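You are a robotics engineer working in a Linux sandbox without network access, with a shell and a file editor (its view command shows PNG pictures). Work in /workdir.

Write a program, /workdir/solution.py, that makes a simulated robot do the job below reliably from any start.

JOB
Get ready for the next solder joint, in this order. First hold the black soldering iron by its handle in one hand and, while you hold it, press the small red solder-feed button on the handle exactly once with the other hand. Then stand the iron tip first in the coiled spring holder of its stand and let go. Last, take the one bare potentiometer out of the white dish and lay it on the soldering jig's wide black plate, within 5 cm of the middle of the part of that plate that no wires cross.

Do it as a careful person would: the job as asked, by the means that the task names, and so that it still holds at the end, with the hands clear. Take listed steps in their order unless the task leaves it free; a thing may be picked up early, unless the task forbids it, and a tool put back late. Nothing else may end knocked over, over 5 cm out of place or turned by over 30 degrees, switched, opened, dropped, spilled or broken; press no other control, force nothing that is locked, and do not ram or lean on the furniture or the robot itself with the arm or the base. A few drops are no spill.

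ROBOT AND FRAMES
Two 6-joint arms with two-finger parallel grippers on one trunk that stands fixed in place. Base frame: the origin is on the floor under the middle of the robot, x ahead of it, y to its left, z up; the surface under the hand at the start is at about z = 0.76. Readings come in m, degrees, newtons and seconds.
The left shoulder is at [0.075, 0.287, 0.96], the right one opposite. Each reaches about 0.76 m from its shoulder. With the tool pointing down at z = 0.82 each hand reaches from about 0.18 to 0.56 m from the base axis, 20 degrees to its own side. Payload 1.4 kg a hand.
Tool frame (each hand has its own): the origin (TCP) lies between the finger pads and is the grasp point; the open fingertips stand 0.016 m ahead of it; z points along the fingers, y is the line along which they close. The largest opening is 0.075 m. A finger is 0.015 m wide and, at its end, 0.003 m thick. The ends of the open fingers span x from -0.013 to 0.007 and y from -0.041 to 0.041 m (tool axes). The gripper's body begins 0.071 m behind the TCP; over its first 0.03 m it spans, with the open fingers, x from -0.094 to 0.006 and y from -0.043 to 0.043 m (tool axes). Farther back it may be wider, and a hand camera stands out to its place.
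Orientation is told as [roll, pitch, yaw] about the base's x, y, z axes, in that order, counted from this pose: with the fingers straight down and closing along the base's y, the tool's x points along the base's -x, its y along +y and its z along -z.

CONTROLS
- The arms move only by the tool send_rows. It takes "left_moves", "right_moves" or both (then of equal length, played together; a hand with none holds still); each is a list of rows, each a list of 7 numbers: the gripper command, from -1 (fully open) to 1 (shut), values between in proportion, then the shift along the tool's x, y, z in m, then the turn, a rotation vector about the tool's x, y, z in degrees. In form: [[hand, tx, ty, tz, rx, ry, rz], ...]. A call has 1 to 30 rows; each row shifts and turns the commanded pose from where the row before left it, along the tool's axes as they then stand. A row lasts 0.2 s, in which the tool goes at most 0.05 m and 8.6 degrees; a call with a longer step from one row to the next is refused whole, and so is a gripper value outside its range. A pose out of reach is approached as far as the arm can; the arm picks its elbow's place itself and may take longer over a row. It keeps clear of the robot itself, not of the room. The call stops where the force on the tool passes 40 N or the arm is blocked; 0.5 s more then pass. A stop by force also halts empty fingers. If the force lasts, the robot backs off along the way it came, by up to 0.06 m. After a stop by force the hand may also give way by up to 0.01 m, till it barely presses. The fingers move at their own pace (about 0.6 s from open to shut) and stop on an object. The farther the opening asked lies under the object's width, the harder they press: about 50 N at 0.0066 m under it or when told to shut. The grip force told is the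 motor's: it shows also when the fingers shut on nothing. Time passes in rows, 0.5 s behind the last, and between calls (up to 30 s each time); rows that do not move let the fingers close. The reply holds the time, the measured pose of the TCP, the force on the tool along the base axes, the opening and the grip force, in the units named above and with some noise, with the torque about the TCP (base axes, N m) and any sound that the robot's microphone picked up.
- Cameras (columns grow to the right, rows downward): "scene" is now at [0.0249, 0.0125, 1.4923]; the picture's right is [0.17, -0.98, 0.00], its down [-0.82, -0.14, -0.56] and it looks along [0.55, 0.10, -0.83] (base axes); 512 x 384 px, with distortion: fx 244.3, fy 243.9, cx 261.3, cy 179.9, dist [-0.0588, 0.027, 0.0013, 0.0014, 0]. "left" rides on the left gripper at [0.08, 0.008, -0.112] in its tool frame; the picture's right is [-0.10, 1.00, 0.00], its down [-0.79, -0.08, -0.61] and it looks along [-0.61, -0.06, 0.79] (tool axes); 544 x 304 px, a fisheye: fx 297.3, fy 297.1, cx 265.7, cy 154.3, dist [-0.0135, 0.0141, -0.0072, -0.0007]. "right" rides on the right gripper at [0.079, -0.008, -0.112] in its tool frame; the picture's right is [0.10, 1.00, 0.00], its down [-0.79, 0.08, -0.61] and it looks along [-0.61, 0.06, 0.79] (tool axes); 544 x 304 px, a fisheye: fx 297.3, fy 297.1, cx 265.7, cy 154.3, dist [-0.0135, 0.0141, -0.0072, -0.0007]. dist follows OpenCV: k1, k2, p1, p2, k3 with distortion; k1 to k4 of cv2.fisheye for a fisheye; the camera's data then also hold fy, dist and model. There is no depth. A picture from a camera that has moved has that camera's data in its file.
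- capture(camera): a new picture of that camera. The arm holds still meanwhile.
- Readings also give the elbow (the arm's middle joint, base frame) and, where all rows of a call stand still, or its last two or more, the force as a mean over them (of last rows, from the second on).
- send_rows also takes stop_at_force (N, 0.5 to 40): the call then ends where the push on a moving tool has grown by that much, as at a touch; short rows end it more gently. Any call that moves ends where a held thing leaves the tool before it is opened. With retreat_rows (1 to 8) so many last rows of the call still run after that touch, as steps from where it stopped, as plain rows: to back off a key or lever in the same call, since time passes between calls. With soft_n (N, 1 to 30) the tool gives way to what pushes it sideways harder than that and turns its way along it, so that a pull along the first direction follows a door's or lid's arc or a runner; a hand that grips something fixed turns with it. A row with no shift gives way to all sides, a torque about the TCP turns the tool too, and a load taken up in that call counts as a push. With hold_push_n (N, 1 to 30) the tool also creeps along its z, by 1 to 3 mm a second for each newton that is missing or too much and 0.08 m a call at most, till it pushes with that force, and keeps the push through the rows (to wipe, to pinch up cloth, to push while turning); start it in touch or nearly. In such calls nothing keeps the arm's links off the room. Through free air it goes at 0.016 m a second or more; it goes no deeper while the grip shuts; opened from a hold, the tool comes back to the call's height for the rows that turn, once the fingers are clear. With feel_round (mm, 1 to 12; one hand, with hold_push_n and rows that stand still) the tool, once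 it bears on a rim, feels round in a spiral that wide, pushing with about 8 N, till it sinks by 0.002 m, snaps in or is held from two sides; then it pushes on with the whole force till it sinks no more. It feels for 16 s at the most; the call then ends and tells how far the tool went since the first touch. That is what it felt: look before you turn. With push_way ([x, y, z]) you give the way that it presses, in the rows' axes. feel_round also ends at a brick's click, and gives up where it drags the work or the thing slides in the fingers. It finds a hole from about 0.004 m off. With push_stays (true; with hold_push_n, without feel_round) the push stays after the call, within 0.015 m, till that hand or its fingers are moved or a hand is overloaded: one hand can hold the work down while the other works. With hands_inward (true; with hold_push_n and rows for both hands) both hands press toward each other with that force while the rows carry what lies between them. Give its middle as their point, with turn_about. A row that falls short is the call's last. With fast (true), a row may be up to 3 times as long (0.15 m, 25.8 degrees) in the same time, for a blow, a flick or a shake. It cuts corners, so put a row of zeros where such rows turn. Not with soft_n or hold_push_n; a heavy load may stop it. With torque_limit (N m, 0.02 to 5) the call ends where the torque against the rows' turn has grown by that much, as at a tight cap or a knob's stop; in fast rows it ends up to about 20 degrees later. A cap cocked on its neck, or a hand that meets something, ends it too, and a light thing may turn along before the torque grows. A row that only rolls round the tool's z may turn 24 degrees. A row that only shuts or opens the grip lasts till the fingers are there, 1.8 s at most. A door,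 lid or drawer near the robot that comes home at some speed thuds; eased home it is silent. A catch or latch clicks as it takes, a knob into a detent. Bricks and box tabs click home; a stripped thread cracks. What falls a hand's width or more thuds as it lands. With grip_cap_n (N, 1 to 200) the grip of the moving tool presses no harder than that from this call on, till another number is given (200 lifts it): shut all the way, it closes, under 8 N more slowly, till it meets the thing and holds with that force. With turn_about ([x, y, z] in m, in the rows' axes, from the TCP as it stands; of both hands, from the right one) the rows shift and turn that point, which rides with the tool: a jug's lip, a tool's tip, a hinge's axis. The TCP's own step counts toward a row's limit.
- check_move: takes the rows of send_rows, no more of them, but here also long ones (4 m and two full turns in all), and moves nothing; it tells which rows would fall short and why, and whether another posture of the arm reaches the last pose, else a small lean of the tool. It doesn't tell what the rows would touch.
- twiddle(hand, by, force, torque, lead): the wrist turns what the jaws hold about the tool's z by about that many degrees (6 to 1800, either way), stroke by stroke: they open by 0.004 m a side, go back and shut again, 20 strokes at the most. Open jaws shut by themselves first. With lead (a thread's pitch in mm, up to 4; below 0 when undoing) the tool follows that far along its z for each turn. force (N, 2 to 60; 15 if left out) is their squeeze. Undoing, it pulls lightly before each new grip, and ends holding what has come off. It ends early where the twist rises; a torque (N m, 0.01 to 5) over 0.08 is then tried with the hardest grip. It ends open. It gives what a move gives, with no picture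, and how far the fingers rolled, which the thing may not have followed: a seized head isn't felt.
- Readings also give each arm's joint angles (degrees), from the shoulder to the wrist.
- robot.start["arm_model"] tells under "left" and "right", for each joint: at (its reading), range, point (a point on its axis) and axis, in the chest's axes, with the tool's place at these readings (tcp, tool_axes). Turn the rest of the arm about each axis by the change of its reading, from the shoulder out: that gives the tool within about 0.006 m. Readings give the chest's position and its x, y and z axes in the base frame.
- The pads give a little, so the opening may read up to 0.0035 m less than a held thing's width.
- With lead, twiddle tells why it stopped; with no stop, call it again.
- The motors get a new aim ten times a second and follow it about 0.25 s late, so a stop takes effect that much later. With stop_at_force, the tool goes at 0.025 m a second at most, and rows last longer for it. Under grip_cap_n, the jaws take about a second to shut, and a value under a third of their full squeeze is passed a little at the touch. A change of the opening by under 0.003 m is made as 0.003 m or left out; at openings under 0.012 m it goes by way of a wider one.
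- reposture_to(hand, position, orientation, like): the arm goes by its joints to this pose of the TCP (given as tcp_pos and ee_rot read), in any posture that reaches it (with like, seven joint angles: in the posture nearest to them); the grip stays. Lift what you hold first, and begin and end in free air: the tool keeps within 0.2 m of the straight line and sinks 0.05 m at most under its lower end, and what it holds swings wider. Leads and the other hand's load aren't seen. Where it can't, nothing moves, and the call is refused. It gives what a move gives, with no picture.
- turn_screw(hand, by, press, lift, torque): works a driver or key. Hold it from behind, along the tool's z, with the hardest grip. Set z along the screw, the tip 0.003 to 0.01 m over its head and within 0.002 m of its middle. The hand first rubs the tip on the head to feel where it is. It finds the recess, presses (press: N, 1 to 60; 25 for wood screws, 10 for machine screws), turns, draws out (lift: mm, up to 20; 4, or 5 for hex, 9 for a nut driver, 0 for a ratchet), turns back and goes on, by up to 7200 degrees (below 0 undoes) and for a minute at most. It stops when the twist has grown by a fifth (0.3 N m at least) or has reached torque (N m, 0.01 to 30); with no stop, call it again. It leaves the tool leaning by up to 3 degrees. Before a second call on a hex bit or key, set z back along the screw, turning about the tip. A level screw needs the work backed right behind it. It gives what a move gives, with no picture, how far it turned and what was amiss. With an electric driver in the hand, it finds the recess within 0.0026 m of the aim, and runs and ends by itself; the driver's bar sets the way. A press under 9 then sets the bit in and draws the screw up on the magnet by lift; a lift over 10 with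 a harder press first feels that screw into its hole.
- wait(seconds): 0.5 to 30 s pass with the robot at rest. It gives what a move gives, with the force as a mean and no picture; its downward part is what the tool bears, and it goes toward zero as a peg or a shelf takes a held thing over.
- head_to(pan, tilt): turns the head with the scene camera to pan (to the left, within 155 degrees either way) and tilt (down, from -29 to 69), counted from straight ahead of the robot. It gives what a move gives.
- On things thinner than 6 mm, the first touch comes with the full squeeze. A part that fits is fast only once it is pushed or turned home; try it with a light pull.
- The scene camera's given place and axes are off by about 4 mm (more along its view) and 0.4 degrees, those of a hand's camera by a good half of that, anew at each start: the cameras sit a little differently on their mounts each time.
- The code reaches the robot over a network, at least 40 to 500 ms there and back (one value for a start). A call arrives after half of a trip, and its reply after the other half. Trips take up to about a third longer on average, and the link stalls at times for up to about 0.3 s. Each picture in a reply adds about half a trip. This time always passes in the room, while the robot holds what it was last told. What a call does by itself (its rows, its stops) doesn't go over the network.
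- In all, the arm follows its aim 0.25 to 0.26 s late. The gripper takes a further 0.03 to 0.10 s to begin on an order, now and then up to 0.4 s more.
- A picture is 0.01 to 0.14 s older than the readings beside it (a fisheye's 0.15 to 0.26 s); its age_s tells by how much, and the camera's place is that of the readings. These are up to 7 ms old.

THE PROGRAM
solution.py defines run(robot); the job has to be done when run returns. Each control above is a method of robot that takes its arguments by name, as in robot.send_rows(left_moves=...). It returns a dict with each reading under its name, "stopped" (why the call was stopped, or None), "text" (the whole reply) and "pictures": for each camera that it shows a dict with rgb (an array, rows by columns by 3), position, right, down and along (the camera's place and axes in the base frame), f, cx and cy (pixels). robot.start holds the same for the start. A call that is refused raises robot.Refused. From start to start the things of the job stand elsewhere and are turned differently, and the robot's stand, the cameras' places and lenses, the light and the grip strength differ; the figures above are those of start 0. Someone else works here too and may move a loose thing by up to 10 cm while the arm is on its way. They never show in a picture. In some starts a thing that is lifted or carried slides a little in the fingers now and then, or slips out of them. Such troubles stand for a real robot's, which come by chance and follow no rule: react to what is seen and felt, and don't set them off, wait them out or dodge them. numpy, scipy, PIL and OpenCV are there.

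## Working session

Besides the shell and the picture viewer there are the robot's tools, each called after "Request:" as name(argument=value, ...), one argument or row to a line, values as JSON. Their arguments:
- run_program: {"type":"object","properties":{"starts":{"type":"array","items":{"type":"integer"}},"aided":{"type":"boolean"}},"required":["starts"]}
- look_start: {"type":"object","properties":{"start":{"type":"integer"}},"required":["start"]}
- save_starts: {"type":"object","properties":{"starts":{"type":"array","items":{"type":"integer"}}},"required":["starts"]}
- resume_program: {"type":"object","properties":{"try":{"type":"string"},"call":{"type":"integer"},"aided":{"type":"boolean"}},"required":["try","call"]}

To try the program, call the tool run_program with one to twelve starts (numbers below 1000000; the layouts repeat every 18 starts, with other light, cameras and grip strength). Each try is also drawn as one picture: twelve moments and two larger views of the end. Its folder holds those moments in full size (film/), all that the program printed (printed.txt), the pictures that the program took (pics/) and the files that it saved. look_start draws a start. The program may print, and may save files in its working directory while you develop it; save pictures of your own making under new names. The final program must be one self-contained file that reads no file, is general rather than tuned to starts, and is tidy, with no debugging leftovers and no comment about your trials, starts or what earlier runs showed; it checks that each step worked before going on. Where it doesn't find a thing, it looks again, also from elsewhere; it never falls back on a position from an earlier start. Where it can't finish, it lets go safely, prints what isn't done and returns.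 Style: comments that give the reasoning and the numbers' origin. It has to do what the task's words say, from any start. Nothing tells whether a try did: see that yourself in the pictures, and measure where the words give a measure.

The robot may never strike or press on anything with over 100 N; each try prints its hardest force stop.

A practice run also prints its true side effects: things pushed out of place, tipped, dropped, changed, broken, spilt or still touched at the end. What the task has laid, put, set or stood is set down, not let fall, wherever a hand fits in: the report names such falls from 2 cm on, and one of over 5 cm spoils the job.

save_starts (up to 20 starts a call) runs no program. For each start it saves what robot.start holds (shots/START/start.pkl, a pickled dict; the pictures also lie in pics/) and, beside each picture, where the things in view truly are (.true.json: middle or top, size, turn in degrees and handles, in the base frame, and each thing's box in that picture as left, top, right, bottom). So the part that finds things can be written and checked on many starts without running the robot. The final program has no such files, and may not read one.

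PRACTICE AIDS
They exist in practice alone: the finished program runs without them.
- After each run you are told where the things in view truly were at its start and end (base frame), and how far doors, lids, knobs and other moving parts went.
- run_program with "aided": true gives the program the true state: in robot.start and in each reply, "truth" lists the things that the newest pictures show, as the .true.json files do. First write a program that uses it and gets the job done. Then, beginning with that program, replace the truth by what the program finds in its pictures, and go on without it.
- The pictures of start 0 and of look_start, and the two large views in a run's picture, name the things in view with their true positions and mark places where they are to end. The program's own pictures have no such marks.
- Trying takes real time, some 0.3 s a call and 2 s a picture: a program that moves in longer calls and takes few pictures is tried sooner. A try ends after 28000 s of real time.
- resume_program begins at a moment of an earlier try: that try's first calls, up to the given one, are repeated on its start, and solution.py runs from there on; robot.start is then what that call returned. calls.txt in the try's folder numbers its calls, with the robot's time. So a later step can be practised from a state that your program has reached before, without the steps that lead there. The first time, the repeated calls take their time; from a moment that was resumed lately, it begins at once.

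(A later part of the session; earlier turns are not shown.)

```bash
cd /workdir; ls; wc -l src/*.py job.py solution.py; cat build.sh; ls runs | tail -30
```

```text
__pycache__
build.sh
job.py
lib.py
mot.py
pics
runs
shots
solution.py
src
start0
tmp
tools.py
v
   146 src/a_geom.py
   331 src/b_vision.py
   288 src/c_motion.py
   672 src/d_job.py
  1437 job.py
  1478 solution.py
  4352 total
#!/bin/sh
cd /workdir; cat src/[a-z]_*.py > job.py; cat job.py tmp/devtail.py > solution.py
040_start84
040_start85
040_start86
040_start87
040_start88
040_start89
041_start102
041_start114
041_start115
041_start120
041_start132
041_start138
041_start150
041_start156
041_start168
041_start84
041_start96
041_start97
042_start102
042_start138
042_start156
042_start168
042_start174
042_start192
042_start90
042_start91
042_start92
042_start93
042_start94
042_start95
```

```bash
cd /workdir; cat src/d_job.py
```

```text
# --------------------------------------------------------------------------------- job

HEAD_POSES = [(0, 55), (-20, 60), (20, 60), (0, 45)]    # pan and tilt; the first shows all


def survey(rig, find, what):
    """Find something in the head's picture, from other angles too."""
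    for pan, tilt in HEAD_POSES:
        rig.head_to(pan, tilt)
        found = find(rig.look())
        if found is not None:
            return found
    raise Trouble(f"the head doesn't see {what}")


def iron_on_bench(picture):
    for button, degrees in find_irons(bench_view(picture, IRON_Z + BUTTON_OVER_AXIS, 0.002)):
        if button[1] < 0.2:    # within the right arm's reach
            return button, degrees
    return None


def mouth_on_bench(picture):
    return find_mouth(bench_view(picture, MOUTH_Z, 0.002))


class CoilWatch:
    """The head's and the left hand's camera, both at rest, watch the iron come into the coil."""

    def __init__(self, rig, room):
        """The left fingers keep `room` (m) from the head's line of sight to the coil."""
        self.rig, self.mouth = rig, survey(rig, mouth_on_bench, "the coil")
        aside = unit(np.cross(UP, self.mouth - rig.head))

        def post(degrees, distance):
            """The camera looks down at the mouth by 28 degrees. With the fingers 41 degrees off
            upright, 0.15 above the mouth show between them."""
            axes = tool_axes(-level(degrees), UP, 90 + 41)
            sight = level(degrees) * np.cos(np.radians(28)) - UP * np.sin(np.radians(28))
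            return self.mouth - distance * sight - axes @ HAND_CAMERA, axes

        def strain(pose):
            ends = pose[0] + (FINGERTIP + np.outer([-1, 1], [0, 0.041, 0])) @ pose[1].T
            return rig.left.strain(pose) if min((ends - self.mouth) @ aside) > room else np.inf

        # The wider the angle between the two lines of sight, the better they fix a place.
        pose = easiest([((70 - angle) / 15 + (distance - 0.25) * 15,
                         post(heading(self.mouth) - angle, distance))
                        for angle in (40, 45, 50, 60, 70)
                        for distance in (0.25, 0.275, 0.3, 0.35, 0.4)], strain)
        log("post", pose[0], rig.left.solve(pose))
        rig.left.set_opening(FULL_OPENING)
        rig.swing({rig.left: pose})
        self.empty = [rig.look(rig.left), rig.look()]
        for picture, slack in zip(self.empty, (12.0, 1.0)):
            # Both cameras see the mouth: that takes out the error of each one's direction.
            picture.anchor(self._mouth_in(picture, slack), self.mouth)

    def _mouth_in(self, picture, slack):
        """A point on the line of sight to the mouth, at most `slack` degrees off the expected one."""
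        expected = unit(self.mouth - picture.place)
        # To a camera that points some degrees off, the mouth has its true size on another level.
        for rise in (0.0, 0.025, -0.025):
            seen = find_mouth(TopView(picture, self.mouth, 0.09, MOUTH_Z + rise, 0.001))
            if seen is not None and unit(seen - picture.place) @ expected > np.cos(np.radians(slack)):
                return seen
        raise Trouble("the coil is no longer where it was")

    def _again(self, empty):
        """A new picture from the same place, with the corrected axes of the empty one."""
        new, picture = self.rig.look(self.rig.left if empty.fisheye else None), copy.copy(empty)
        picture.rgb = new.rgb
        if empty.fisheye:
            picture.centre = empty.centre + np.median(flow(empty, new), 0)
        return picture

    def held_iron(self, height, left):
        """Where the iron's axis passes the mouth, its lean, and its tip's height over the mouth."""
        sights = []
        for empty, reach in zip(self.empty, (0.04, 0.03)):
            picture = self._again(empty)
            if empty.fisheye and height > 0:
                self._mouth_in(picture, 2.0)
            sights.append(sight_iron(empty, picture, self.mouth, height, reach, left, 0.13))
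            height = sights[0][3]
        across, offsets, leans, heights, matches = (np.array(v) for v in zip(*sights))
        offset, lean = (np.r_[np.linalg.solve(across[:, :2], v), 0] for v in (offsets, leans))
        # An iron beyond the mouth looks higher than it is; its middle is what was matched.
        sight = self.mouth - self.empty[0].place
        beyond = (offset + lean * (height + 0.06)) @ flat(sight) / (flat(sight) @ flat(sight))
        height += beyond * sight[2]
        log("measure", (offset * 1000).round(1), np.degrees(lean).round(1), height, "match", matches.round(2), heights)
        self.rig.debug("measure")
        # An iron matches by 0.7 and more, stray changes by under 0.4.
        if matches.min() < 0.5:
            raise Trouble("the iron isn't seen over the coil")
        return offset, lean, height

    def iron_stands(self, left):
        """Whether a camera sees the handle rise from the coil. One is enough, since the other
        may have it before something black."""
        for empty in self.empty[::-1]:
            _, offset, lean, height, match = sight_iron(empty, self._again(empty), self.mouth,
                                                        -COIL_DEPTH, 0.02, left, 0.19)
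            log("stands", offset, np.degrees(lean), height, match)
            if match > 0.5 and abs(offset) < 0.03:
                return True
        return False


class IronJob:
    """Pick the iron up, press its button and stand it in the coil."""

    NAME = "pressing the iron's button and standing it in its coil"
    # The iron is held behind its button, so that the other hand gets at that, and with the
    # camera on the tip's side: only so can the wrist stand it up. The fingers stand 80 degrees
    # off the tip. With less, the cables catch behind the fingers' wide roots; with more, the
    # camera hangs as low as the tape roll beside the stand.
    BEHIND, ANGLE = 0.045, 80
    AHEAD, ABOVE = tool_axes(level(0), UP, ANGLE)[[0, 2]]    # the iron's directions in tool axes

    def __init__(self, rig):
        self.rig, self.hand = rig, rig.right
        self.lay = None    # the hand's pose where it took the iron
        self.jammed = self.gripped = False
        self.presses = 0
        self.room = 0.025  # for the watch on the coil: its radius and the left hand's error

    def axes(self, degrees):
        """The hand's axes for a level iron with this heading."""
        return tool_axes(level(degrees), UP, self.ANGLE)

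    def holding(self):
        return self.gripped and 0.015 < self.hand.gap < 0.032    # handle and hose: 0.025

    def check_hold(self):
        if not self.holding():
            raise Trouble("the iron is not in the hand")

    def attempt(self):
        if not self.holding():
            self.pick()
        if not self.presses:
            heard = self.rig.clicks
            try:
                self.press()
            finally:    # a click counts even where trouble follows it
                self.presses = self.rig.clicks - heard
        self.stand()

    def _seen_below(self, button, degrees, slack):
        """Find the iron again with the hand's camera, near where it should be."""
        view = TopView(self.rig.look(self.hand), button, slack + 0.03, IRON_Z + BUTTON_OVER_AXIS,
                       0.001)
        for place, found in find_irons(view, degrees + np.arange(-60.0, 60.0, 1.0)):
            if np.linalg.norm(place - button) < slack:
                return place, found
        raise Trouble("the iron is no longer where it was")

    def _button_in_hand(self):
        """The button as the hand's camera sees it: its pixels, and its place in tool axes."""
        hand = self.hand
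        picture, above = self.rig.look(hand), hand.axes @ self.ABOVE
        # With the fingertips on the bench the button's top lies 0.007 over the TCP.
        expected = hand.tcp + hand.axes @ (self.BEHIND * self.AHEAD + 0.007 * self.ABOVE)
        mask = red_spot(picture, expected, 90)
        if mask is None:
            self.gripped = False    # fingers that don't shut may only have caught the hose
            raise Trouble("the right hand doesn't see the button")
        ray = picture.ray(pixels_of(mask).mean(0))
        button = picture.place + ray * ((expected - picture.place) @ above) / (ray @ above)
        return mask, (button - hand.tcp) @ hand.axes

    def pick(self):
        rig, hand = self.rig, self.hand
        rig.park(rig.left, hand)
        button, degrees = survey(rig, iron_on_bench, "the iron")
        log("head iron", button, degrees)

        def over(height, ahead=0.0):
            """The pose over the grasp; the jaws turn the iron a little if the wrist can't."""
            # Handle and feed hose together have their middle 0.003 left of the button.
            tcp = (flat(button) + (ahead - self.BEHIND) * level(degrees)
                   + 0.003 * level(degrees + 90) + UP * (BENCH_Z + 0.017 + height))
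            return easiest([(abs(turn) / 2, (tcp, self.axes(degrees + turn)))
                            for turn in range(-20, 21, 4)], hand.strain)

        hand.set_opening(0.055)
        rig.swing({hand: over(0.11, 0.08)})
        button, degrees = self._seen_below(button, degrees, 0.13)
        log("look iron", button, degrees)
        for _ in range(4):
            aim = button
            rig.move(hand, *over(0.045))
            button, degrees = self._seen_below(button, degrees, 0.06)
            log("hover iron", button, degrees)
            if np.linalg.norm(button - aim) < 0.015:
                break
        rig.place(hand, *over(0.035))
        # A finger that is beyond the bench's edge can hang under its top, and then jams on it
        # in shutting. So the fingers shut gently at first, and higher up after a jam.
        if self.jammed:
            rig.lower(hand, self.lay[0][2] + 0.005)
        else:
            rig.touch_down(hand, over(0.0)[0][2])
        _, button = self._button_in_hand()
        log("before grip", button @ self.AHEAD, button[1])
        if abs(button @ self.AHEAD - self.BEHIND) > 0.012 or abs(button[1] - 0.003) > 0.013:
            raise Trouble("the handle is not between the fingers")
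        self.lay = hand.tcp, hand.axes
        rig.fingers(hand, 0.0, grip_cap_n=20)
        log("gap", hand.gap, hand.tcp[2] - self.lay[0][2], rig.reading["right_wrist_force"])
        self.jammed = hand.gap > 0.029
        if self.jammed:
            raise Trouble("the fingers jammed before they met the handle")
        rig.fingers(hand, 0.0, grip_cap_n=200)
        log("gap", hand.gap)
        self.gripped = True
        self.check_hold()
        rig.rise(hand, 0.86)
        self.check_hold()

    def press(self):
        rig, holder, presser = self.rig, self.hand, self.rig.left

        # The iron stays low and near the clear place where it lay, in case it slips. But it is held
        # where both arms are well folded, since a stretched one sways, and far enough out for the
        # left wrist to pass the trunk. These headings are easy for both wrists.
        tcp = np.clip(self.lay[0], [0.35, -0.25, 0.91], [0.48, -0.21, 0.91])
        ahead, side = 80, level(148)
        # A holder that gave way under the press would let the button out again. So its joints
        # come from below; its wrist nods the tip down and up.
        rig.move(holder, tcp - 0.012 * UP, self.axes(ahead))
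        rig.brace(holder, (tcp, self.axes(ahead)), 1)
        rig.follow({holder: [holder.bent((holder.tcp, holder.axes), [0, 0, 0, 0, nod, 0])
                             for nod in (3, 3, 1, -0.7)]})
        self.check_hold()

        whole, in_hand = self._button_in_hand()
        button = holder.tcp + holder.axes @ in_hand
        # The shut fingers lie across the iron, one flank down, the camera toward the tip. A
        # fingertip's edge would dig into the button and catch on it; the flat flank doesn't.
        # It slopes by 11 degrees, so it is nearly level when the fingers dip by 17.
        def dipping(degrees):
            way = -side * np.cos(np.radians(degrees)) - UP * np.sin(np.radians(degrees))
            return tool_axes(way, np.cross(side, UP), 0)

        axes = dipping(17)
        log("in hand", in_hand, "button", button)

        def aim_again():
            """The left camera gives the line to the button; how far along it is kept as it was."""
            picture = rig.look(presser)
            mask = red_spot(picture, button, 70)
            if mask is None:
                raise Trouble("the left hand doesn't see the button")
            ray = picture.ray(pixels_of(mask).mean(0))
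            return picture.place + ray * (ray @ (button - picture.place)), ray

        presser.set_opening(0.0)
        rig.swing({presser: (button + 0.08 * side + 0.10 * UP - axes @ FINGERTIP, axes)})
        rig.move(presser, button + 0.045 * side + 0.05 * UP - axes @ FINGERTIP, axes)
        seen, ray = aim_again()
        log("left sees", seen, ray)
        # A hand that sees the button too high hangs lower than it reads, and so dips more: its
        # pitch joints lie some 0.25 behind.
        axes = dipping(17 - np.degrees(max((seen - button)[2], 0) / 0.25))
        # The right camera looks squarely at the button. The fingertip creeps along the left
        # camera's line till it hides part of the button from there: that gives the missing depth.
        button, was_short = seen - 0.012 * ray, False
        for _ in range(10):
            rig.place(presser, button + 0.028 * UP - axes @ FINGERTIP, axes)
            self.check_hold()
            button, ray = aim_again()
            red = redness(cv2.GaussianBlur(rig.look(holder).rgb, (0, 0), 0.8)) > 0.2
            hidden = 1 - red[whole].mean()
            tip = presser.tcp + presser.axes @ FINGERTIP
            log("hover", (tip - button) * 1000, "share", hidden)
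            if hidden < 0.12:
                button, was_short = button + 0.009 * ray, True
                continue
            # The slanting fingertip hides the button's 0.008 of width within 0.012 of travel.
            short = 0.012 * (0.5 - hidden)
            button = button + ray * ((tip - button) @ side - short) / (ray @ side)
            if hidden < 0.88 or was_short:
                break
        else:
            raise Trouble("the fingertip didn't come over the button")

        self._stroke(button, axes)
        self._withdraw_left()

    def _stroke(self, button, axes):
        """One press, made slowly and by the wrist's pitch joint alone, with the others braced.

        The button clicks at 0.0012 of its travel, and again if it has been out by 0.0007. A hand
        that comes fast bounces so far, and a joint that is pushed back jerks farther.
        """
        rig, presser = self.rig, self.rig.left
        heard = rig.clicks
        touch = button + 0.005 * UP - axes @ FLANK, axes    # the button is seen by its side
        rig.brace(presser, presser.tipped(touch, -0.016), -1)
< truncated lines 305-357 >
...           lambda axes: hand.strain(tip_over(-COIL_DEPTH, axes), tip_over(0.04, axes)))
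        log("upright", hand.solve(tip_over(0.04, axes)), hand.solve(tip_over(-COIL_DEPTH, axes)))
        # Turn it upright on the way, high enough for the tip to pass over everything. The cables
        # trail back to the right; with the fingers pointing ahead they fall beside the hand.
        goal = tip_over(0.06, axes)[0]
        rig.rise(hand, 0.93)
        rig.swing({hand: (flat(hand.tcp + goal) / 2 + UP * goal[2], upright(-5))})
        self.check_hold()
        rig.move(hand, goal, axes)
        height = 0.04
        rig.move(hand, *tip_over(height, axes), 0.008)

        def left():
            return -hand.axes[:, 1]

        def astray(offset):
            """The feed tube stands out to the left, so the barrel belongs right of the middle.
            And as the hand sets off downward, its lagging wrist swings the tip out by 0.004."""
            return offset + 0.003 * flat(left()) + 0.004 * unit(flat(watch.mouth - hand.points[0]))

        # The mouth leaves the tip 0.009 of room, so a wrist that keeps overshooting may settle
        # for less than the best.
        for slack in (0.004, 0.004, 0.005, 0.006, 0.007, 0.007):
            self.check_hold()
            offset, lean, height = watch.held_iron(height, left())
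            if np.linalg.norm(astray(offset)) < slack and np.linalg.norm(lean) < 0.1:
                break
            # Bring the tip over the mouth, and right the iron about it if need be: small turns
            # of the wrist come out twice as large as they are told.
            goal = hand.tcp + hand.axes @ tip - astray(offset) - lean * height + UP * (0.025 - height)
            axes = hand.axes
            if np.linalg.norm(lean) > 0.06:
                axes = cv2.Rodrigues(np.cross(lean, UP) * 0.5)[0] @ axes
            rig.place(hand, goal - axes @ tip, axes)
            height = 0.025
        else:
            raise Trouble("the iron's tip didn't come over the coil's mouth")

        def tip_z():
            return (hand.tcp + hand.axes @ tip)[2]

        def sink(z, aside):
            rig.glide(hand, hand.tcp + aside - UP * max(tip_z() - z, 0.006), step=0.004,
                      stop_at_force=15)
            self.check_hold()
            log("sunk", (tip_z() - z) * 1000)

        # In along the iron's own axis. The first move takes up the joints' friction, so that the
        # second ends where it should: only so deep that both cameras still see the barrel.
        mouth_z = tip_z() - height
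        rig.move(hand, hand.tcp - astray(offset) - (UP + lean) * (height - 0.005), step=0.004)
        rig.lower(hand, hand.tcp[2] - tip_z() + mouth_z + 0.005)
        sink(mouth_z - 0.026, -lean * 0.031)
        offset, lean, height = watch.held_iron(tip_z() - mouth_z, left())
        mouth_z = (mouth_z + tip_z() - height) / 2    # by both measured heights
        # The feed tube ends 0.01 over the tip, and can land on the rim.
        if np.linalg.norm(offset) > MOUTH_RADIUS + 0.002 or tip_z() > mouth_z - 0.013:
            raise Trouble("the iron's tip didn't go into the coil")
        # The hose's nut reaches 0.016 to the left, and passes the rim only with the barrel well
        # right of the middle. If it does rest on the rim, 0.01 short, it slides in once the iron
        # is free, whereas a push would tip the light stand. So the last part goes by feel.
        floor = mouth_z - COIL_DEPTH
        sink(floor + 0.026, -offset - 0.009 * flat(left()))
        if tip_z() > floor + 0.037:
            raise Trouble("the iron's tip caught in the coil")
        rig.touch_down(hand, hand.tcp[2] - tip_z() + floor + 0.007)
        log("short", tip_z() - floor, rig.reading["right_wrist_force"])
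        self.rig.debug("short")
        self.check_hold()
        side = left()
        self.gripped = False
        # Opened wider, a finger would get under the cables' arch. The hand backs out and rises
        # on the trunk's side before it swings over them.
        rig.fingers(hand, 0.045)
        self.rig.debug("opened")
        rig.move(hand, hand.tcp - 0.08 * hand.axes[:, 2], step=0.012)
        self.rig.debug("backed")
        rig.move(hand, hand.tcp + [-0.05, 0, 0.06])
        rig.park(hand)
        if not watch.iron_stands(side):
            raise Trouble("the iron isn't seen standing in the coil")

    def back_off(self):
        """After trouble: both hands clear, ready for another attempt."""
        rig, hand = self.rig, self.hand
        self._withdraw_left()
        if self.holding():
            return
        self.gripped = False
        if hand.grip > 0.9 and hand.gap > 0.003 and hand.tcp[2] > self.lay[0][2] + 0.05:
            # What is still caught is let go low, yet with the fingers clear of a lying button.
            self._wait_aside()
            rig.move(hand, self.lay[0] + 0.04 * UP, step=0.008)
        rig.fingers(hand, FULL_OPENING)
        rig.park(hand)

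    def give_up(self):
        """Lay the iron back where it lay."""
        if self.holding():
            self._wait_aside()
            self.rig.touch_down(self.hand, self.lay[0][2])
            self.rig.fingers(self.hand, 0.055)
        self.rig.park(self.hand)


class PotJob:
    """Take the potentiometer out of the dish and lay it on the plate."""

    NAME = "laying the potentiometer on the jig's plate"
    # Its speck includes the shaft. With the speck here, in tool axes, the pads cover the can.
    SPECK = np.array([-0.004, 0.0, 0.013])
    CARRY = 0.035    # over the dish's floor, whose rim is 0.018 high

    def __init__(self, rig):
        self.rig, self.hand = rig, rig.left
        rig.park(rig.left, rig.right)
        rig.head_to(*HEAD_POSES[0])
        self.untouched = rig.look()    # tells later which specks are new
        self.last = None               # where the potentiometer last was
        self.taken = None              # the hand's pose where it first took the potentiometer
        self.over_ground = None        # the TCP's height over the held one's underside

    def axes(self, place, heights):
        """Fingers down and across the shaft, leaning away from the shoulder as far as need be."""
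        def leaning(degrees):
            return (turned(np.cross(place - self.hand.points[0], UP), degrees)
                    @ tool_axes(level(90), UP, 90))
        return easiest([(degrees / 8, leaning(degrees)) for degrees in range(0, 41, 5)],
                       lambda axes: self.hand.strain(*[(place + UP * h, axes) for h in heights]))

    def holding(self):
        return self.hand.grip > 0.9 and 0.004 < self.hand.gap < 0.028    # the can is 0.014 wide

    def check_hold(self):
        if not self.holding():
            raise Trouble("the potentiometer is not in the hand")

    def attempt(self):
        if not self.holding():
            self.pick()
        self.lay()

    def _new_specks(self, picture, near, half, z, apart):
        """The specks that the head sees round a place, `apart` from those that were there at first."""
        then = find_pots(self.untouched, near, half + 0.02, z)
        return [place for place, score in find_pots(picture, near, half, z)
                if not any(np.linalg.norm(place - old) < apart and was > score / 2
                           for old, was in then)]

    def _likely_places(self, picture):
        """The specks in the dish, then new ones near where the potentiometer last was; or None."""
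        places, near = [], self.last
        # Only the left arm's side is searched; sheets of paper elsewhere look much like a dish.
        dish = find_dish(TopView(picture, (0.47, 0.3), (0.33, 0.28), DISH_Z + 0.008, 0.003))
        if dish is not None:
            middle, degrees = dish
            near = middle if near is None else near
            places = [place for place, _ in find_pots(picture, middle, 0.08)
                      if abs((place - middle) @ level(degrees)) < 0.067
                      and abs((place - middle) @ level(degrees + 90)) < 0.042][:2]
        if near is not None:
            places += self._new_specks(picture, near, 0.15, POT_Z, 0.012)[:3]
        return places or None

    @staticmethod
    def _seen_below(picture, pot, slack):
        """The potentiometer in the hand's picture, near where it should be; or None."""
        found = find_pots(picture, pot, slack, pot[2])
        log("specks", [(p.round(4).tolist(), round(float(q), 2)) for p, q in found])
        return min((place for place, score in found if score > 0.3),
                   key=lambda place: np.linalg.norm(place - pot), default=None)

    def _find(self):
        """Bring the hand over the potentiometer. Returns its place and the ground's height."""
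        rig, hand = self.rig, self.hand
        rig.park(hand, rig.right)
        hand.set_opening(0.06)
        for guess in survey(rig, self._likely_places, "the potentiometer"):
            log("head pot", guess)
            try:
                axes = self.axes(guess, (0.0, 0.09))
            except Trouble:
                continue
            rig.swing({hand: (guess + UP * 0.09, axes)})
            picture = rig.look(hand)
            ground = PLATE_Z if plate_below(picture, guess) else DISH_Z    # after a slip, either
            pot = self._seen_below(picture, guess + UP * (ground - DISH_Z), 0.04)
            if pot is not None:
                return pot, ground
        raise Trouble("the left hand doesn't see the potentiometer")

    def pick(self):
        rig, hand = self.rig, self.hand
        self.last, ground = self._find()
        axes = self.axes(self.last, (0.0, 0.04))

        def tcp_height(gap):
            """With the lower fingertip on the ground."""
            return ground + max(-(axes @ (FINGERTIP + [0, y, 0]))[2]
                                for y in (-gap / 2 - 0.003, gap / 2 + 0.003))

        def astray():
            return flat(self.last - hand.tcp - hand.axes @ self.SPECK)

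        # Down in stages, with a look after each. Never up: the wrist would swing 0.01 aside.
        hand.set_opening(0.04)
        for clear, step, slack in ((0.045, 0.008, 0.01), (0.028, 0.004, 0.005), (0.014, 0.003, 0.003)):
            for _ in range(5):
                height = min(tcp_height(0.04) + clear, hand.tcp[2])
                rig.move(hand, flat(self.last - axes @ self.SPECK) + UP * height, axes, step)
                pot = self._seen_below(rig.look(hand), self.last, 0.025)
                if pot is None:
                    raise Trouble("the potentiometer is no longer where it was")
                self.last = pot
                log("stage", clear, round((hand.tcp[2] - tcp_height(0.04)) * 1000, 1), astray() * 1000)
                if np.linalg.norm(astray()) < slack:
                    break
        if np.linalg.norm(astray()) > 0.006:
            raise Trouble("the fingers didn't come round the potentiometer")
        # A finger that rests on the light dish drags it along, so most of the closing comes first.
        # It is gentle, since a hard pinch on the round can would flick it away.
        rig.fingers(hand, 0.026, grip_cap_n=7)
        rig.touch_down(hand, tcp_height(0.026))
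        for force in (7, 25):
            rig.fingers(hand, 0.0, grip_cap_n=force)
            log("gap", hand.gap)
            self.check_hold()
        self.taken, self.over_ground = self.taken or (hand.tcp, hand.axes), hand.tcp[2] - ground

    def _wait_aside(self):
        """Hold the potentiometer over the place where it first lay, clear of the plate's view."""
        rig, hand = self.rig, self.hand
        rig.rise(hand, DISH_Z + self.over_ground + self.CARRY)
        if np.linalg.norm(flat(hand.tcp - self.taken[0])) > 0.05:
            rig.move(hand, flat(self.taken[0]) + UP * hand.tcp[2], self.taken[1], 0.015)
        self.check_hold()

    def _set_down(self, height):
        """Let go with the TCP just over this height, at which the fingertips would touch.

        Fingertips that bear on the light jig, or open on it, jolt its loose parts out. So they
        stop 0.006 short: the height is true to 0.005.
        """
        rig, hand = self.rig, self.hand
        rig.lower(hand, height + 0.006)
        self.check_hold()
        self.last = hand.tcp
        # Wide enough for the fingers to pass it when the wrist swings aside on the way up.
        rig.fingers(hand, 0.045)
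        rig.park(hand)

    def lay(self):
        rig, hand = self.rig, self.hand
        self._wait_aside()
        goal = survey(rig, find_plate, "the jig's plate")
        axes = self.axes(goal, (0.015, 0.05))
        rig.move(hand, flat(goal) + UP * (DISH_Z + self.over_ground + self.CARRY), axes, 0.015)
        self.check_hold()
        log("over plate", goal, hand.tcp, hand.gap)
        if not plate_below(rig.look(hand), hand.tcp + hand.axes @ self.SPECK):
            raise Trouble("the jig's plate is no longer where it was")
        self._set_down(PLATE_Z + self.over_ground)

        def laid(picture):
            """Within 0.04 of the middle, which leaves 0.01 for errors. A screw's head shines there
            too, and the two make one speck if they are close."""
            middle = find_plate(picture)
            if middle is None:
                return None
            log("laid", middle, self._new_specks(picture, middle, 0.04, PLATE_Z + 0.008, 0.005))
            return self._new_specks(picture, middle, 0.04, PLATE_Z + 0.008, 0.005) or None

        survey(rig, laid, "the potentiometer in the middle of the plate")

    def back_off(self):
        """After trouble: an empty hand goes out of the head's view, ready for another attempt."""
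        rig, hand = self.rig, self.hand
        if self.holding():
            return
        if hand.grip > 0.9:
            self.last = hand.tcp
        rig.fingers(hand, 0.04)
        rig.park(hand)

    def give_up(self):
        """Put the potentiometer back where it lay."""
        if self.holding():
            self._wait_aside()
            self._set_down(self.taken[0][2])


def carry_out(job, refused):
    """Attempt a job a few times; None when it is done, else what went wrong last."""
    for _ in range(7):
        try:
            return job.attempt()
        except (Trouble, refused) as trouble:
            reason = trouble
        print(f"While {job.NAME}: {reason}.")
        with contextlib.suppress(Trouble, refused):
            job.back_off()
    with contextlib.suppress(Trouble, refused):
        job.give_up()
    return reason


def run(robot):
    rig = Rig(robot)
    iron, pot = IronJob(rig), PotJob(rig)
    for job in (iron, pot):
        reason = carry_out(job, robot.Refused)
        if reason is not None:
            print(f"Not done: {job.NAME}, since {reason}.")
    if (iron.presses, rig.clicks) != (1, 1):
        print(f"Not done: one press of the feed button. Of {rig.clicks} clicks heard, "
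              f"{iron.presses} came under the left hand.")
```

```bash
cd /workdir; sed -n 295,362p src/d_job.py; cat src/c_motion.py
```

```text
    def _stroke(self, button, axes):
        """One press, made slowly and by the wrist's pitch joint alone, with the others braced.

        The button clicks at 0.0012 of its travel, and again if it has been out by 0.0007. A hand
        that comes fast bounces so far, and a joint that is pushed back jerks farther.
        """
        rig, presser = self.rig, self.rig.left
        heard = rig.clicks
        touch = button + 0.005 * UP - axes @ FLANK, axes    # the button is seen by its side
        rig.brace(presser, presser.tipped(touch, -0.016), -1)
        self.check_hold()
        top = presser.tcp[2]
        drop = top - touch[0][2] - 0.005    # the touch may come so much early
        log("braced", (presser.tcp - presser.tipped(touch, -0.016)[0]) * 1000, presser.joints, self.hand.joints)
        rig.tip(presser, drop, 10)
        # The soft wrist has to be told 0.011 past the touch for the click and five steps more for
        # a full press, and the touch may come 0.01 late. All 30 steps press with under 10 N.
        further = 5
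        for _ in range(30):
            further -= rig.clicks > heard
            rig.tip(presser, 0.0015, 3)
            drop += 0.0015
            if not further:
                break
        log("drop", drop)
        rig.tip(presser, -drop - 0.005, 5)
        log("clicks", rig.clicks - heard)
        if rig.clicks == heard:
            raise Trouble("the button didn't click")

    def _withdraw_left(self):
        left = self.rig.left
        if abs(left.joints - self.rig.PARKED).max() > 10:
            self.rig.move(left, left.tcp - 0.08 * left.axes[:, 2] + 0.05 * UP)
            self.rig.park(left)

    def _wait_aside(self):
        """Hold the iron level over the place where it lay, out of the cameras' way to the coil."""
        rig, hand = self.rig, self.hand
        aside = flat(self.lay[0]) + UP * 0.87, self.lay[1]
        if (hand.axes @ self.AHEAD)[2] < -0.5:
            rig.rise(hand, MOUTH_Z + 0.21)    # the tip, 0.16 under the TCP, then clears the coil
            rig.swing({hand: (aside[0] + UP * 0.06, aside[1])})
        rig.move(hand, *aside)

    def stand(self):
        rig, hand = self.rig, self.hand
        self._wait_aside()
        self.check_hold()
        self.room += 0.015    # so that a further attempt looks from elsewhere
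        watch = CoilWatch(rig, self.room - 0.015)
        tip = self._button_in_hand()[1] - BUTTON_OVER_AXIS * self.ABOVE + TIP_AHEAD * self.AHEAD

        def tip_over(height, axes):
            return watch.mouth + UP * height - axes @ tip, axes

        def upright(degrees):
            return tool_axes(-UP, -level(degrees), self.ANGLE)

        # Fingers that point 55 degrees off the head's line of sight leave it a view of the iron.
        axes = easiest([(abs(off - 55) / 20, upright(heading(watch.mouth - rig.head) + off))
                        for off in range(35, 90, 10)],
                       lambda axes: hand.strain(tip_over(-COIL_DEPTH, axes), tip_over(0.04, axes)))
        log("upright", hand.solve(tip_over(0.04, axes)), hand.solve(tip_over(-COIL_DEPTH, axes)))
        # Turn it upright on the way, high enough for the tip to pass over everything. The cables
        # trail back to the right; with the fingers pointing ahead they fall beside the hand.
        goal = tip_over(0.06, axes)[0]
        rig.rise(hand, 0.93)


# ------------------------------------------------------------------------------ motion

class Arm:
    """One arm: its latest readings and its kinematics. A pose is (TCP, tool axes)."""

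    JOINTS = [0, 1, 3, 4, 5, 6]    # the third of the seven readings is a dummy

    def __init__(self, rig, side):
        self.rig, self.side = rig, side
        self.grip = -1.0
        model = rig.reading["arm_model"][side]
        chest = np.array(rig.reading["chest position"])
        self.zero, self.limits, points, directions = (
            np.array(model[key], float)[self.JOINTS] for key in ("at", "range", "point", "axis"))
        self.points, self.directions = points + chest, unit(directions)
        self.rest = (np.array(model["tcp"]) + chest,
                     Rotation.from_matrix(np.array(model["tool_axes"]).T).as_matrix())

    def _read(self, name):
        return np.array(self.rig.reading[f"{self.side}_{name}"], float)

    @property
    def tcp(self):
        return self._read("tcp_pos")

    @property
    def axes(self):
        turn = Rotation.from_euler("xyz", self._read("ee_rot"), degrees=True)
        return turn.as_matrix() @ np.diag([-1.0, 1.0, -1.0])

    @property
    def gap(self):
        return float(self._read("finger_gap"))

    @property
    def joints(self):
        return self._read("joint angles")[self.JOINTS]

    def set_opening(self, gap):
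        """The opening that the following rows ask for; 0 shuts the fingers."""
        self.grip = 1 - 2 * gap / FULL_OPENING

    def _chain(self, joints):
        turn, shift, points, directions = np.eye(3), np.zeros(3), [], []
        for point, direction, angle in zip(self.points, self.directions, joints - self.zero):
            points.append(turn @ point + shift)
            directions.append(turn @ direction)
            own = turned(direction, angle)
            turn, shift = turn @ own, shift + turn @ (point - own @ point)
        return turn @ self.rest[0] + shift, turn @ self.rest[1], np.array(points), np.array(directions)

    def pose_at(self, joints):
        return self._chain(joints)[:2]

    def lifts(self):
        """How far a degree of each joint lifts the TCP."""
        tcp, _, points, directions = self._chain(self.joints)
        return np.radians(np.cross(directions, tcp - points)[:, 2])

    def bent(self, pose, turns):
        """What becomes of a pose near the present one when the joints turn by so many degrees."""
        (here, now), (there, then) = self.pose_at(self.joints), self.pose_at(self.joints + turns)
        return pose[0] + pose[1] @ now.T @ (there - here), pose[1] @ now.T @ then

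    def tipped(self, pose, drop):
        """The pose after the wrist's pitch joint alone has lowered the TCP by `drop`."""
        return self.bent(pose, [0, 0, 0, -drop / self.lifts()[3], 0, 0])

    def solve(self, pose):
        """Elbow-up joint angles for a pose (damped least squares), or None."""
        joints = np.array([10.0, 30.0, 90.0, 30.0, 90.0, 0.0])
        for _ in range(40):
            tcp, axes, points, directions = self._chain(joints)
            # A radian of turn weighs as 0.2 m, the hand's length.
            error = np.r_[pose[0] - tcp, 0.2 * cv2.Rodrigues(pose[1] @ axes.T)[0].ravel()]
            if np.linalg.norm(error) < 3e-4:
                return joints
            slope = np.r_[np.cross(directions, tcp - points).T, 0.2 * directions.T]
            step = np.linalg.solve(slope.T @ slope + 1e-4 * np.eye(6), slope.T @ error)
            step *= min(1.0, 0.4 / abs(step).max())
            joints = np.clip(joints + np.degrees(step), *(self.limits + [2, -2]).T)
        return None

    def strain(self, *poses):
        """0 for poses that are held at ease, more near a joint's end, infinite out of reach.

        With the elbow bent by under 60 degrees the arm hunts about its aim by up to 0.01 m.
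        """
        worst = 0.0
        for pose in poses:
            joints = self.solve(pose)
            if joints is None:
                return np.inf
            spare = abs(joints[:, None] - self.limits).min()
            worst = max(worst, max(65 - joints[2], 0) / 10 + max(12 - spare, 0) / 5)
        return worst


def easiest(options, strain):
    """The option with the least sum of its own cost and its strain; options are (cost, option)."""
    best, least = None, np.inf
    for cost, option in sorted(options, key=lambda pair: pair[0]):
        if cost >= least:
            break
        total = cost + strain(option)
        if total < least:
            best, least = option, total
    if best is None:
        raise Trouble("that place is out of reach")
    return best


class Rig:
    """The robot: moves, pictures and what it hears."""

    # Swung out to the sides and high, the arms leave the head a free view of the bench.
    PARKED = np.array([-45.0, 0.0, 100.0, 75.0, 90.0, 0.0])

    def __init__(self, robot):
        self.robot, self.reading = robot, robot.start
        self.left, self.right = Arm(self, "left"), Arm(self, "right")
        self.head = np.array(robot.start["pictures"]["scene"]["position"])
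        self.clicks = 0

    def _note(self, reply):
        self.reading = reply
        self.clicks += sum(line.count("click") for line in reply["text"].splitlines()
                           if "heard" in line)
        return reply["stopped"]

    def wait(self, seconds=0.5):
        self._note(self.robot.wait(seconds=seconds))

    def head_to(self, pan, tilt):
        if abs(np.array(self.reading["head pan, tilt"]) - [pan, tilt]).max() > 1:
            self._note(self.robot.head_to(pan=pan, tilt=tilt))

    def follow(self, paths, **options):
        """Play a list of poses for each arm, a row a pose. Returns why it stopped, or None.

        Rows are steps from the commanded pose. Counting them from the measured pose makes up
        for the arm's standing off its command.
        """
        moves = {}
        for arm, path in paths.items():
            path = [(arm.tcp, arm.axes), *path]
            moves[f"{arm.side}_moves"] = [
                [float(v) for v in (arm.grip, *a[1].T @ (b[0] - a[0]), *turn_between(a[1], b[1]))]
                for a, b in zip(path, path[1:])]
        for first in range(0, len(path) - 1, 30):
            part = {name: rows[first:first + 30] for name, rows in moves.items()}
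            stopped = self._note(self.robot.send_rows(**part, **options))
            if stopped:
                return stopped
        return None

    def tip(self, arm, drop, rows):
        """Lower the hand by its wrist's pitch joint alone, or raise it if `drop` is below 0."""
        pose = arm.tcp, arm.axes
        return self.follow({arm: [arm.tipped(pose, drop * (k + 1) / rows) for k in range(rows)]})

    def _travel(self, ways, step, **options):
        """Follow each arm's way, a function from 0..1 to poses, in rows of at most `step`."""
        rows = 1
        for way in ways.values():
            marks = [way(s) for s in np.linspace(0, 1, 21)]
            for a, b in zip(marks, marks[1:]):
                # 7 degrees a row stay under the limit of 8.6.
                need = max(np.linalg.norm(b[0] - a[0]) / step,
                           np.linalg.norm(turn_between(a[1], b[1])) / 7)
                rows = max(rows, int(np.ceil(20 * need)))
        return self.follow({arm: [way((k + 1) / rows) for k in range(rows)]
                            for arm, way in ways.items()}, **options)

    def glide(self, arm, tcp, axes=None, step=0.025, **options):
        """Go straight to a pose. Returns why it stopped, or None."""
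        here, now = arm.tcp, arm.axes
        turn = turn_between(now, now if axes is None else axes)
        return self._travel({arm: lambda s: (
            here + s * (tcp - here), now @ Rotation.from_rotvec(s * turn, degrees=True).as_matrix())},
            step, **options)

    def move(self, arm, tcp, axes=None, step=0.025):
        """Glide through what should be free air."""
        stopped = self.glide(arm, tcp, axes, step)
        if stopped:
            raise Trouble(f"the {arm.side} hand was stopped: {stopped}")

    def place(self, arm, tcp, axes=None):
        """Move, and once more if friction has left the hand over 2 mm off.

        The soft wrist overshoots quick steps by 0.005 and more, so these are slow.
        """
        axes = arm.axes if axes is None else axes
        self.move(arm, tcp, axes, 0.008)
        if np.linalg.norm(arm.tcp - tcp) > 0.002:
            self.move(arm, tcp, axes, 0.004)

    def brace(self, arm, pose, way):
        """Come to a pose with both shoulder and elbow lifting the hand (way 1) or lowering it (-1).

        A joint's friction holds some newtons against the way that it last came, and none the
        other way. The run-up of 1.2 degrees is three times the jerks in which these joints move.
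        """
        self.place(arm, *arm.bent(pose, -way * np.sign(arm.lifts()) * [0, 1.2, 1.2, 0, 0, 0]))
        self.move(arm, *pose, 0.004)
        self.place(arm, *pose)

    def swing(self, goals):
        """Take arms far, joint by joint, never dipping below the lower end of the way."""
        def way_of(arm, goal):
            start, end = arm.joints, goal if isinstance(goal, np.ndarray) else arm.solve(goal)
            if end is None:
                raise Trouble(f"the {arm.side} hand can't reach that place")
            lowest = min(arm.tcp[2], arm.pose_at(end)[0][2])

            def way(s):
                tcp, axes = arm.pose_at(start + s * (end - start))
                return np.maximum(tcp, [-9, -9, lowest]), axes
            return way
        stopped = self._travel({arm: way_of(arm, goal) for arm, goal in goals.items()}, 0.035)
        if stopped:
            raise Trouble(f"the arms were stopped: {stopped}")

    def rise(self, arm, z):
        """Straight up to this height. Friction eats up to 0.02 of a move that turns back."""
        for _ in range(2):
            if arm.tcp[2] < z - 0.005:
                self.move(arm, flat(arm.tcp) + UP * z)

    def lower(self, arm, z):
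        """Slowly down to this height. Friction eats as much of that."""
        for _ in range(3):
            if arm.tcp[2] > z + 0.002:
                self.move(arm, flat(arm.tcp) + UP * z, step=0.004)
                log("lowered", (arm.tcp[2] - z) * 1000)

    def park(self, *arms):
        away = [arm for arm in arms if abs(arm.joints - self.PARKED).max() > 10]
        for arm in away:
            self.rise(arm, 0.89)    # the fingertips then clear the coil and the tape roll
        if away:
            self.swing({arm: self.PARKED for arm in away})

    def touch_down(self, arm, expected):
        """Lower the hand till it rests lightly on something, with the TCP near this height.

        Joint friction drowns a light touch in the force reading, but not in the height: two
        steps of 0.0022 lower a free hand by 0.002 and more, a resting one by under 0.001.
        The arm is so soft that these steps press with about 2 N.
        """
        highest = expected + 0.012    # the hand truly hangs up to 0.01 under its reading
        if arm.tcp[2] > highest + 0.008:
            self.move(arm, flat(arm.tcp) + UP * (highest + 0.005), step=0.003)
        heights = [arm.tcp[2]]
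        while heights[-1] > expected - 0.009:
            self.move(arm, arm.tcp - 0.0022 * UP)
            heights.append(arm.tcp[2])
            # Until the hand is under way, the steps may only be taking up the joints' friction.
            steps = 2 if heights[-1] < min(highest, heights[0] - 0.003) else 8
            if len(heights) > steps and heights[-1 - steps] - heights[-1] < 0.0014:
                break
        log("creep", np.round((np.array(heights) - expected) * 1000, 1))
        if heights[-1] > highest:
            raise Trouble(f"the {arm.side} hand met something on its way down")

    def fingers(self, arm, gap, **options):
        """Open or shut on the spot; a single still row lasts till the fingers are there."""
        arm.set_opening(gap)
        self.follow({arm: [(arm.tcp, arm.axes)]}, **options)

    def look(self, arm=None):
        """A picture of the head or of a hand."""
        if arm is None:
            return Picture(self.robot.capture(camera="scene")["pictures"]["scene"])
        # A hand's picture is older than its pose and is far off it while the arm still creeps.
        # So it is only trusted when the one before shows the same.
        before = None
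        for _ in range(8):
            picture = Picture(self.robot.capture(camera=arm.side)["pictures"][arm.side])
            picture.hide_hand(arm.tcp, arm.axes, arm.gap)
            if before is not None and np.median(np.hypot(*flow(before, picture).T)) < 2.0:
                break
            before = picture
            self.wait()
        return picture
```

```bash
cd /workdir; cat src/a_geom.py; cat tmp/devtail.py; cat v
```

```text
"""Get ready for the next solder joint.

The right hand picks the iron up, the left presses its feed button once, the right stands the
iron in its coil, and the left moves the potentiometer from the dish to the jig's plate.

The head camera is coarse but true, so it says roughly where things are. The hands truly lie
millimetres and degrees from their readings, so each fine step is measured with a hand camera,
between the very two things that have to meet.
"""
import contextlib
import copy

import cv2
import numpy as np
from scipy.spatial.transform import Rotation

UP = np.array([0.0, 0.0, 1.0])

# Sizes and heights of the things (m), measured on the bench, whose top is at 0.76.
BENCH_Z = 0.76
IRON_Z = 0.771           # the lying iron's axis
BUTTON_OVER_AXIS = 0.013
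TIP_AHEAD = 0.114        # from the button's middle to the tip
MOUTH_Z = 0.842          # the coil's top turn
MOUTH_RADIUS = 0.013
COIL_DEPTH = 0.067       # from the mouth down to where the tip rests
POT_Z = 0.773            # the middle of the potentiometer's can, which is 0.014 wide
DISH_Z = 0.763           # the dish's floor
PLATE_Z = 0.779

# The robot's hands, in tool axes.
FULL_OPENING = 0.075
FINGERTIP = np.array([-0.003, 0.0, 0.016])    # the middle of the shut fingers' end
FLANK = np.array([-0.006, -0.005, -0.005])    # the outside of one shut finger
HAND_CAMERA = np.array([0.08, 0.008, -0.112])


class Trouble(Exception):
    """A step didn't work out; the text says what was seen or felt."""


# ---------------------------------------------------------------------------- geometry

def unit(v):
    v = np.asarray(v, float)
    return v / np.linalg.norm(v, axis=-1, keepdims=True)


def flat(v):
    return np.asarray(v, float) * [1, 1, 0]


def level(degrees):
    """The level unit vector with this heading."""
    return np.array([np.cos(np.radians(degrees)), np.sin(np.radians(degrees)), 0.0])


def heading(v):
    return np.degrees(np.arctan2(v[1], v[0]))


def turned(axis, degrees):
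    return cv2.Rodrigues(unit(axis) * np.radians(degrees))[0]


def turn_between(a, b):
    """The rotation vector (degrees, in a's axes) that takes orientation a to b."""
    return Rotation.from_matrix(a.T @ b).as_rotvec(degrees=True)


def tool_axes(ahead, above, angle):
    """Tool axes with the fingers `angle` off `ahead`, away from `above`, the camera ahead."""
    c, s = np.cos(np.radians(angle)), np.sin(np.radians(angle))
    x, z = s * ahead + c * above, c * ahead - s * above
    return np.column_stack([x, np.cross(z, x), z])


class Picture:
    """A picture with its camera's lens and place."""

    def __init__(self, data):
        self.rgb = np.asarray(data["rgb"], np.float32)
        self.place = np.array(data["position"], float)
        self.axes = np.array([data["right"], data["down"], data["along"]], float).T
        self.focal = np.array([data["f"], data["fy"]])
        self.centre = np.array([data["cx"], data["cy"]])
        self.dist = np.array(data["dist"], float)
        self.fisheye = data["model"] == "fisheye"
        self.free = np.ones(self.rgb.shape[:2], np.float32)

    def hide_hand(self, tcp, axes, gap):
        """Mark the pixels that the camera's own fingers and gripper body fill."""
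        for side in (-1, 1):
            # A finger is a wedge, from its end to the gripper's body; 2 mm are added all round.
            corners = [(x, side * (gap / 2 + y), z) for z, xs, ys in (
                (0.019, (-0.012, 0.007), (-0.002, 0.006)),
                (-0.055, (-0.05, 0.007), (-0.002, 0.034))) for x in xs for y in ys]
            outline = self.pixel(tcp + np.array(corners) @ axes.T)
            cv2.fillConvexPoly(self.free, cv2.convexHull(np.int32(outline)), 0)
        self.free[int(self.pixel(tcp + axes @ [0, 0, -0.055])[1]):, 80:-80] = 0

    def _bend(self, ideal):
        """The lens: ideal image coordinates (angles, for a fisheye) to distorted ones."""
        a, b = ideal[..., 0], ideal[..., 1]
        r2 = a * a + b * b
        if self.fisheye:
            return ideal * np.polyval([*self.dist[::-1], 1], r2)[..., None]
        k1, k2, p1, p2, k3 = self.dist
        gain = np.polyval([k3, k2, k1, 1], r2)
        return np.stack([a * gain + 2 * p1 * a * b + p2 * (r2 + 2 * a * a),
                         b * gain + 2 * p2 * a * b + p1 * (r2 + 2 * b * b)], -1)

    def pixel(self, points):
        seen = (np.asarray(points, float) - self.place) @ self.axes
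        across, depth = seen[..., :2], seen[..., 2:]
        if self.fisheye:
            radius = np.linalg.norm(across, axis=-1, keepdims=True) + 1e-12
            ideal = across * np.arctan2(radius, depth) / radius
        else:
            ideal = across / np.maximum(depth, 1e-3)
        return self._bend(ideal) * self.focal + self.centre

    def ray(self, pixels):
        bent = (np.asarray(pixels, float) - self.centre) / self.focal
        ideal = bent.copy()
        for _ in range(8):
            ideal += bent - self._bend(ideal)
        radius = np.linalg.norm(ideal, axis=-1, keepdims=True) + 1e-12
        depth = radius / np.tan(radius) if self.fisheye else np.ones_like(radius)
        return unit(np.concatenate([ideal, depth], -1)) @ self.axes.T

    def at_height(self, pixels, z):
        """Where the pixels' rays meet the level z."""
        ray = self.ray(pixels)
        return self.place + ray * (z - self.place[2]) / ray[..., 2:]

    def anchor(self, seen_at, true_place):
        """Turn the camera's axes so that what it sees at one place comes to lie at the other."""
        seen, true = unit(seen_at - self.place), unit(true_place - self.place)
        self.axes = cv2.Rodrigues(np.cross(seen, true))[0] @ self.axes

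    def sample(self, points):
        """The colours at a grid of points, and how freely each is seen (0 to 1)."""
        at = np.clip(self.pixel(points), -9, 9999).astype(np.float32)
        return [cv2.remap(image, at[..., 0], at[..., 1], cv2.INTER_LINEAR)
                for image in (self.rgb, self.free)]


# ---- development logging
import pickle, traceback
np.set_printoptions(precision=4,suppress=True,linewidth=200)
class Spy:
    def __init__(s,robot): s._r=robot; s.start=robot.start; s.Refused=robot.Refused; s.last=robot.start; s.log=[]; s.truth=None; s.n=0; s.out=open('dev.txt','w'); s.npic=0
    def __getattr__(s,name):
        def call(**kw):
            r=getattr(s._r,name)(**kw); s.n+=1
            if name=='capture':
                c=kw['camera']; s.truth=r.get('truth')
                s.log.append(dict(cam=c,pic=r['pictures'][c],read={k:v for k,v in s.last.items() if k not in('pictures','arm_model','truth','text')},truth=s.truth,call=s.n,tag=''))
            else:
                s.last=r
                x=[l for l in r['text'].split('\n') if 'heard' in l]
                if x or r['stopped']: s.say('  *',r['stopped'] or '',x)
            return r
        return call
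    def say(s,*a):
        _print(f'[c{s.n} p{len(s.log)-1} t{s.last["clock"]}]',*[f'{v:.4g}' if isinstance(v,float) else v for v in a],file=s.out,flush=True)
        if s.log and not s.log[-1]['tag']: s.log[-1]['tag']=str(a[0])
_print=print; _run=run
def run(robot):
    global log, print
    spy=Spy(robot); log=spy.say
    def print(*a): _print(*a); spy.say(*a)
    def debug(rig,tag,*a):
        if tag in('opened','backed') and spy.truth:
            T={t['name']:t for t in reversed(rig.reading.get('truth',[]))}
            spy.say(tag,{n:T[n].get('centre',T[n].get('top')) for n in ('soldering iron','spring holder','tip sponge','iron stand') if n in T})
        if tag=='short' and spy.truth: spy.capture(camera='scene'); tag='measure'
        T={t['name']:t for t in reversed(spy.truth or [])}
        if 'soldering iron' in T and 'solder feed button' in T and 'spring holder' in T and tag=='measure':
            i,u=T['soldering iron'],T['solder feed button']; n=-unit(u['axis']); B=np.array(u['centre'])-0.011*n; t=B-np.array(i['handles'][0]); t=unit(t-n*(t@n))
            M=np.array(T['spring holder']['top'])+[0.002,0.001,0.065]; tip=B+0.114*t
            spy.say('   true ',((B+t*(M[2]-B[2])/t[2])-M)*1000,np.degrees(flat(t/t[2])),tip[2]-M[2])
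    Rig.debug=debug
    try: _run(spy); spy.say('END')
    except Exception: spy.say(traceback.format_exc()); _print('CRASH')
    finally: pickle.dump(spy.log,open('log.pkl','wb'))
#!/bin/sh
# view dev logs: ./v RUN [grep pattern]
for d in /workdir/runs/$(printf %03d $1)_start*; do echo "== $d"; sed 's/stopped in row.*was asked.*got/force stop/' $d/dev.txt | grep -E "${2:-.}"; done
```

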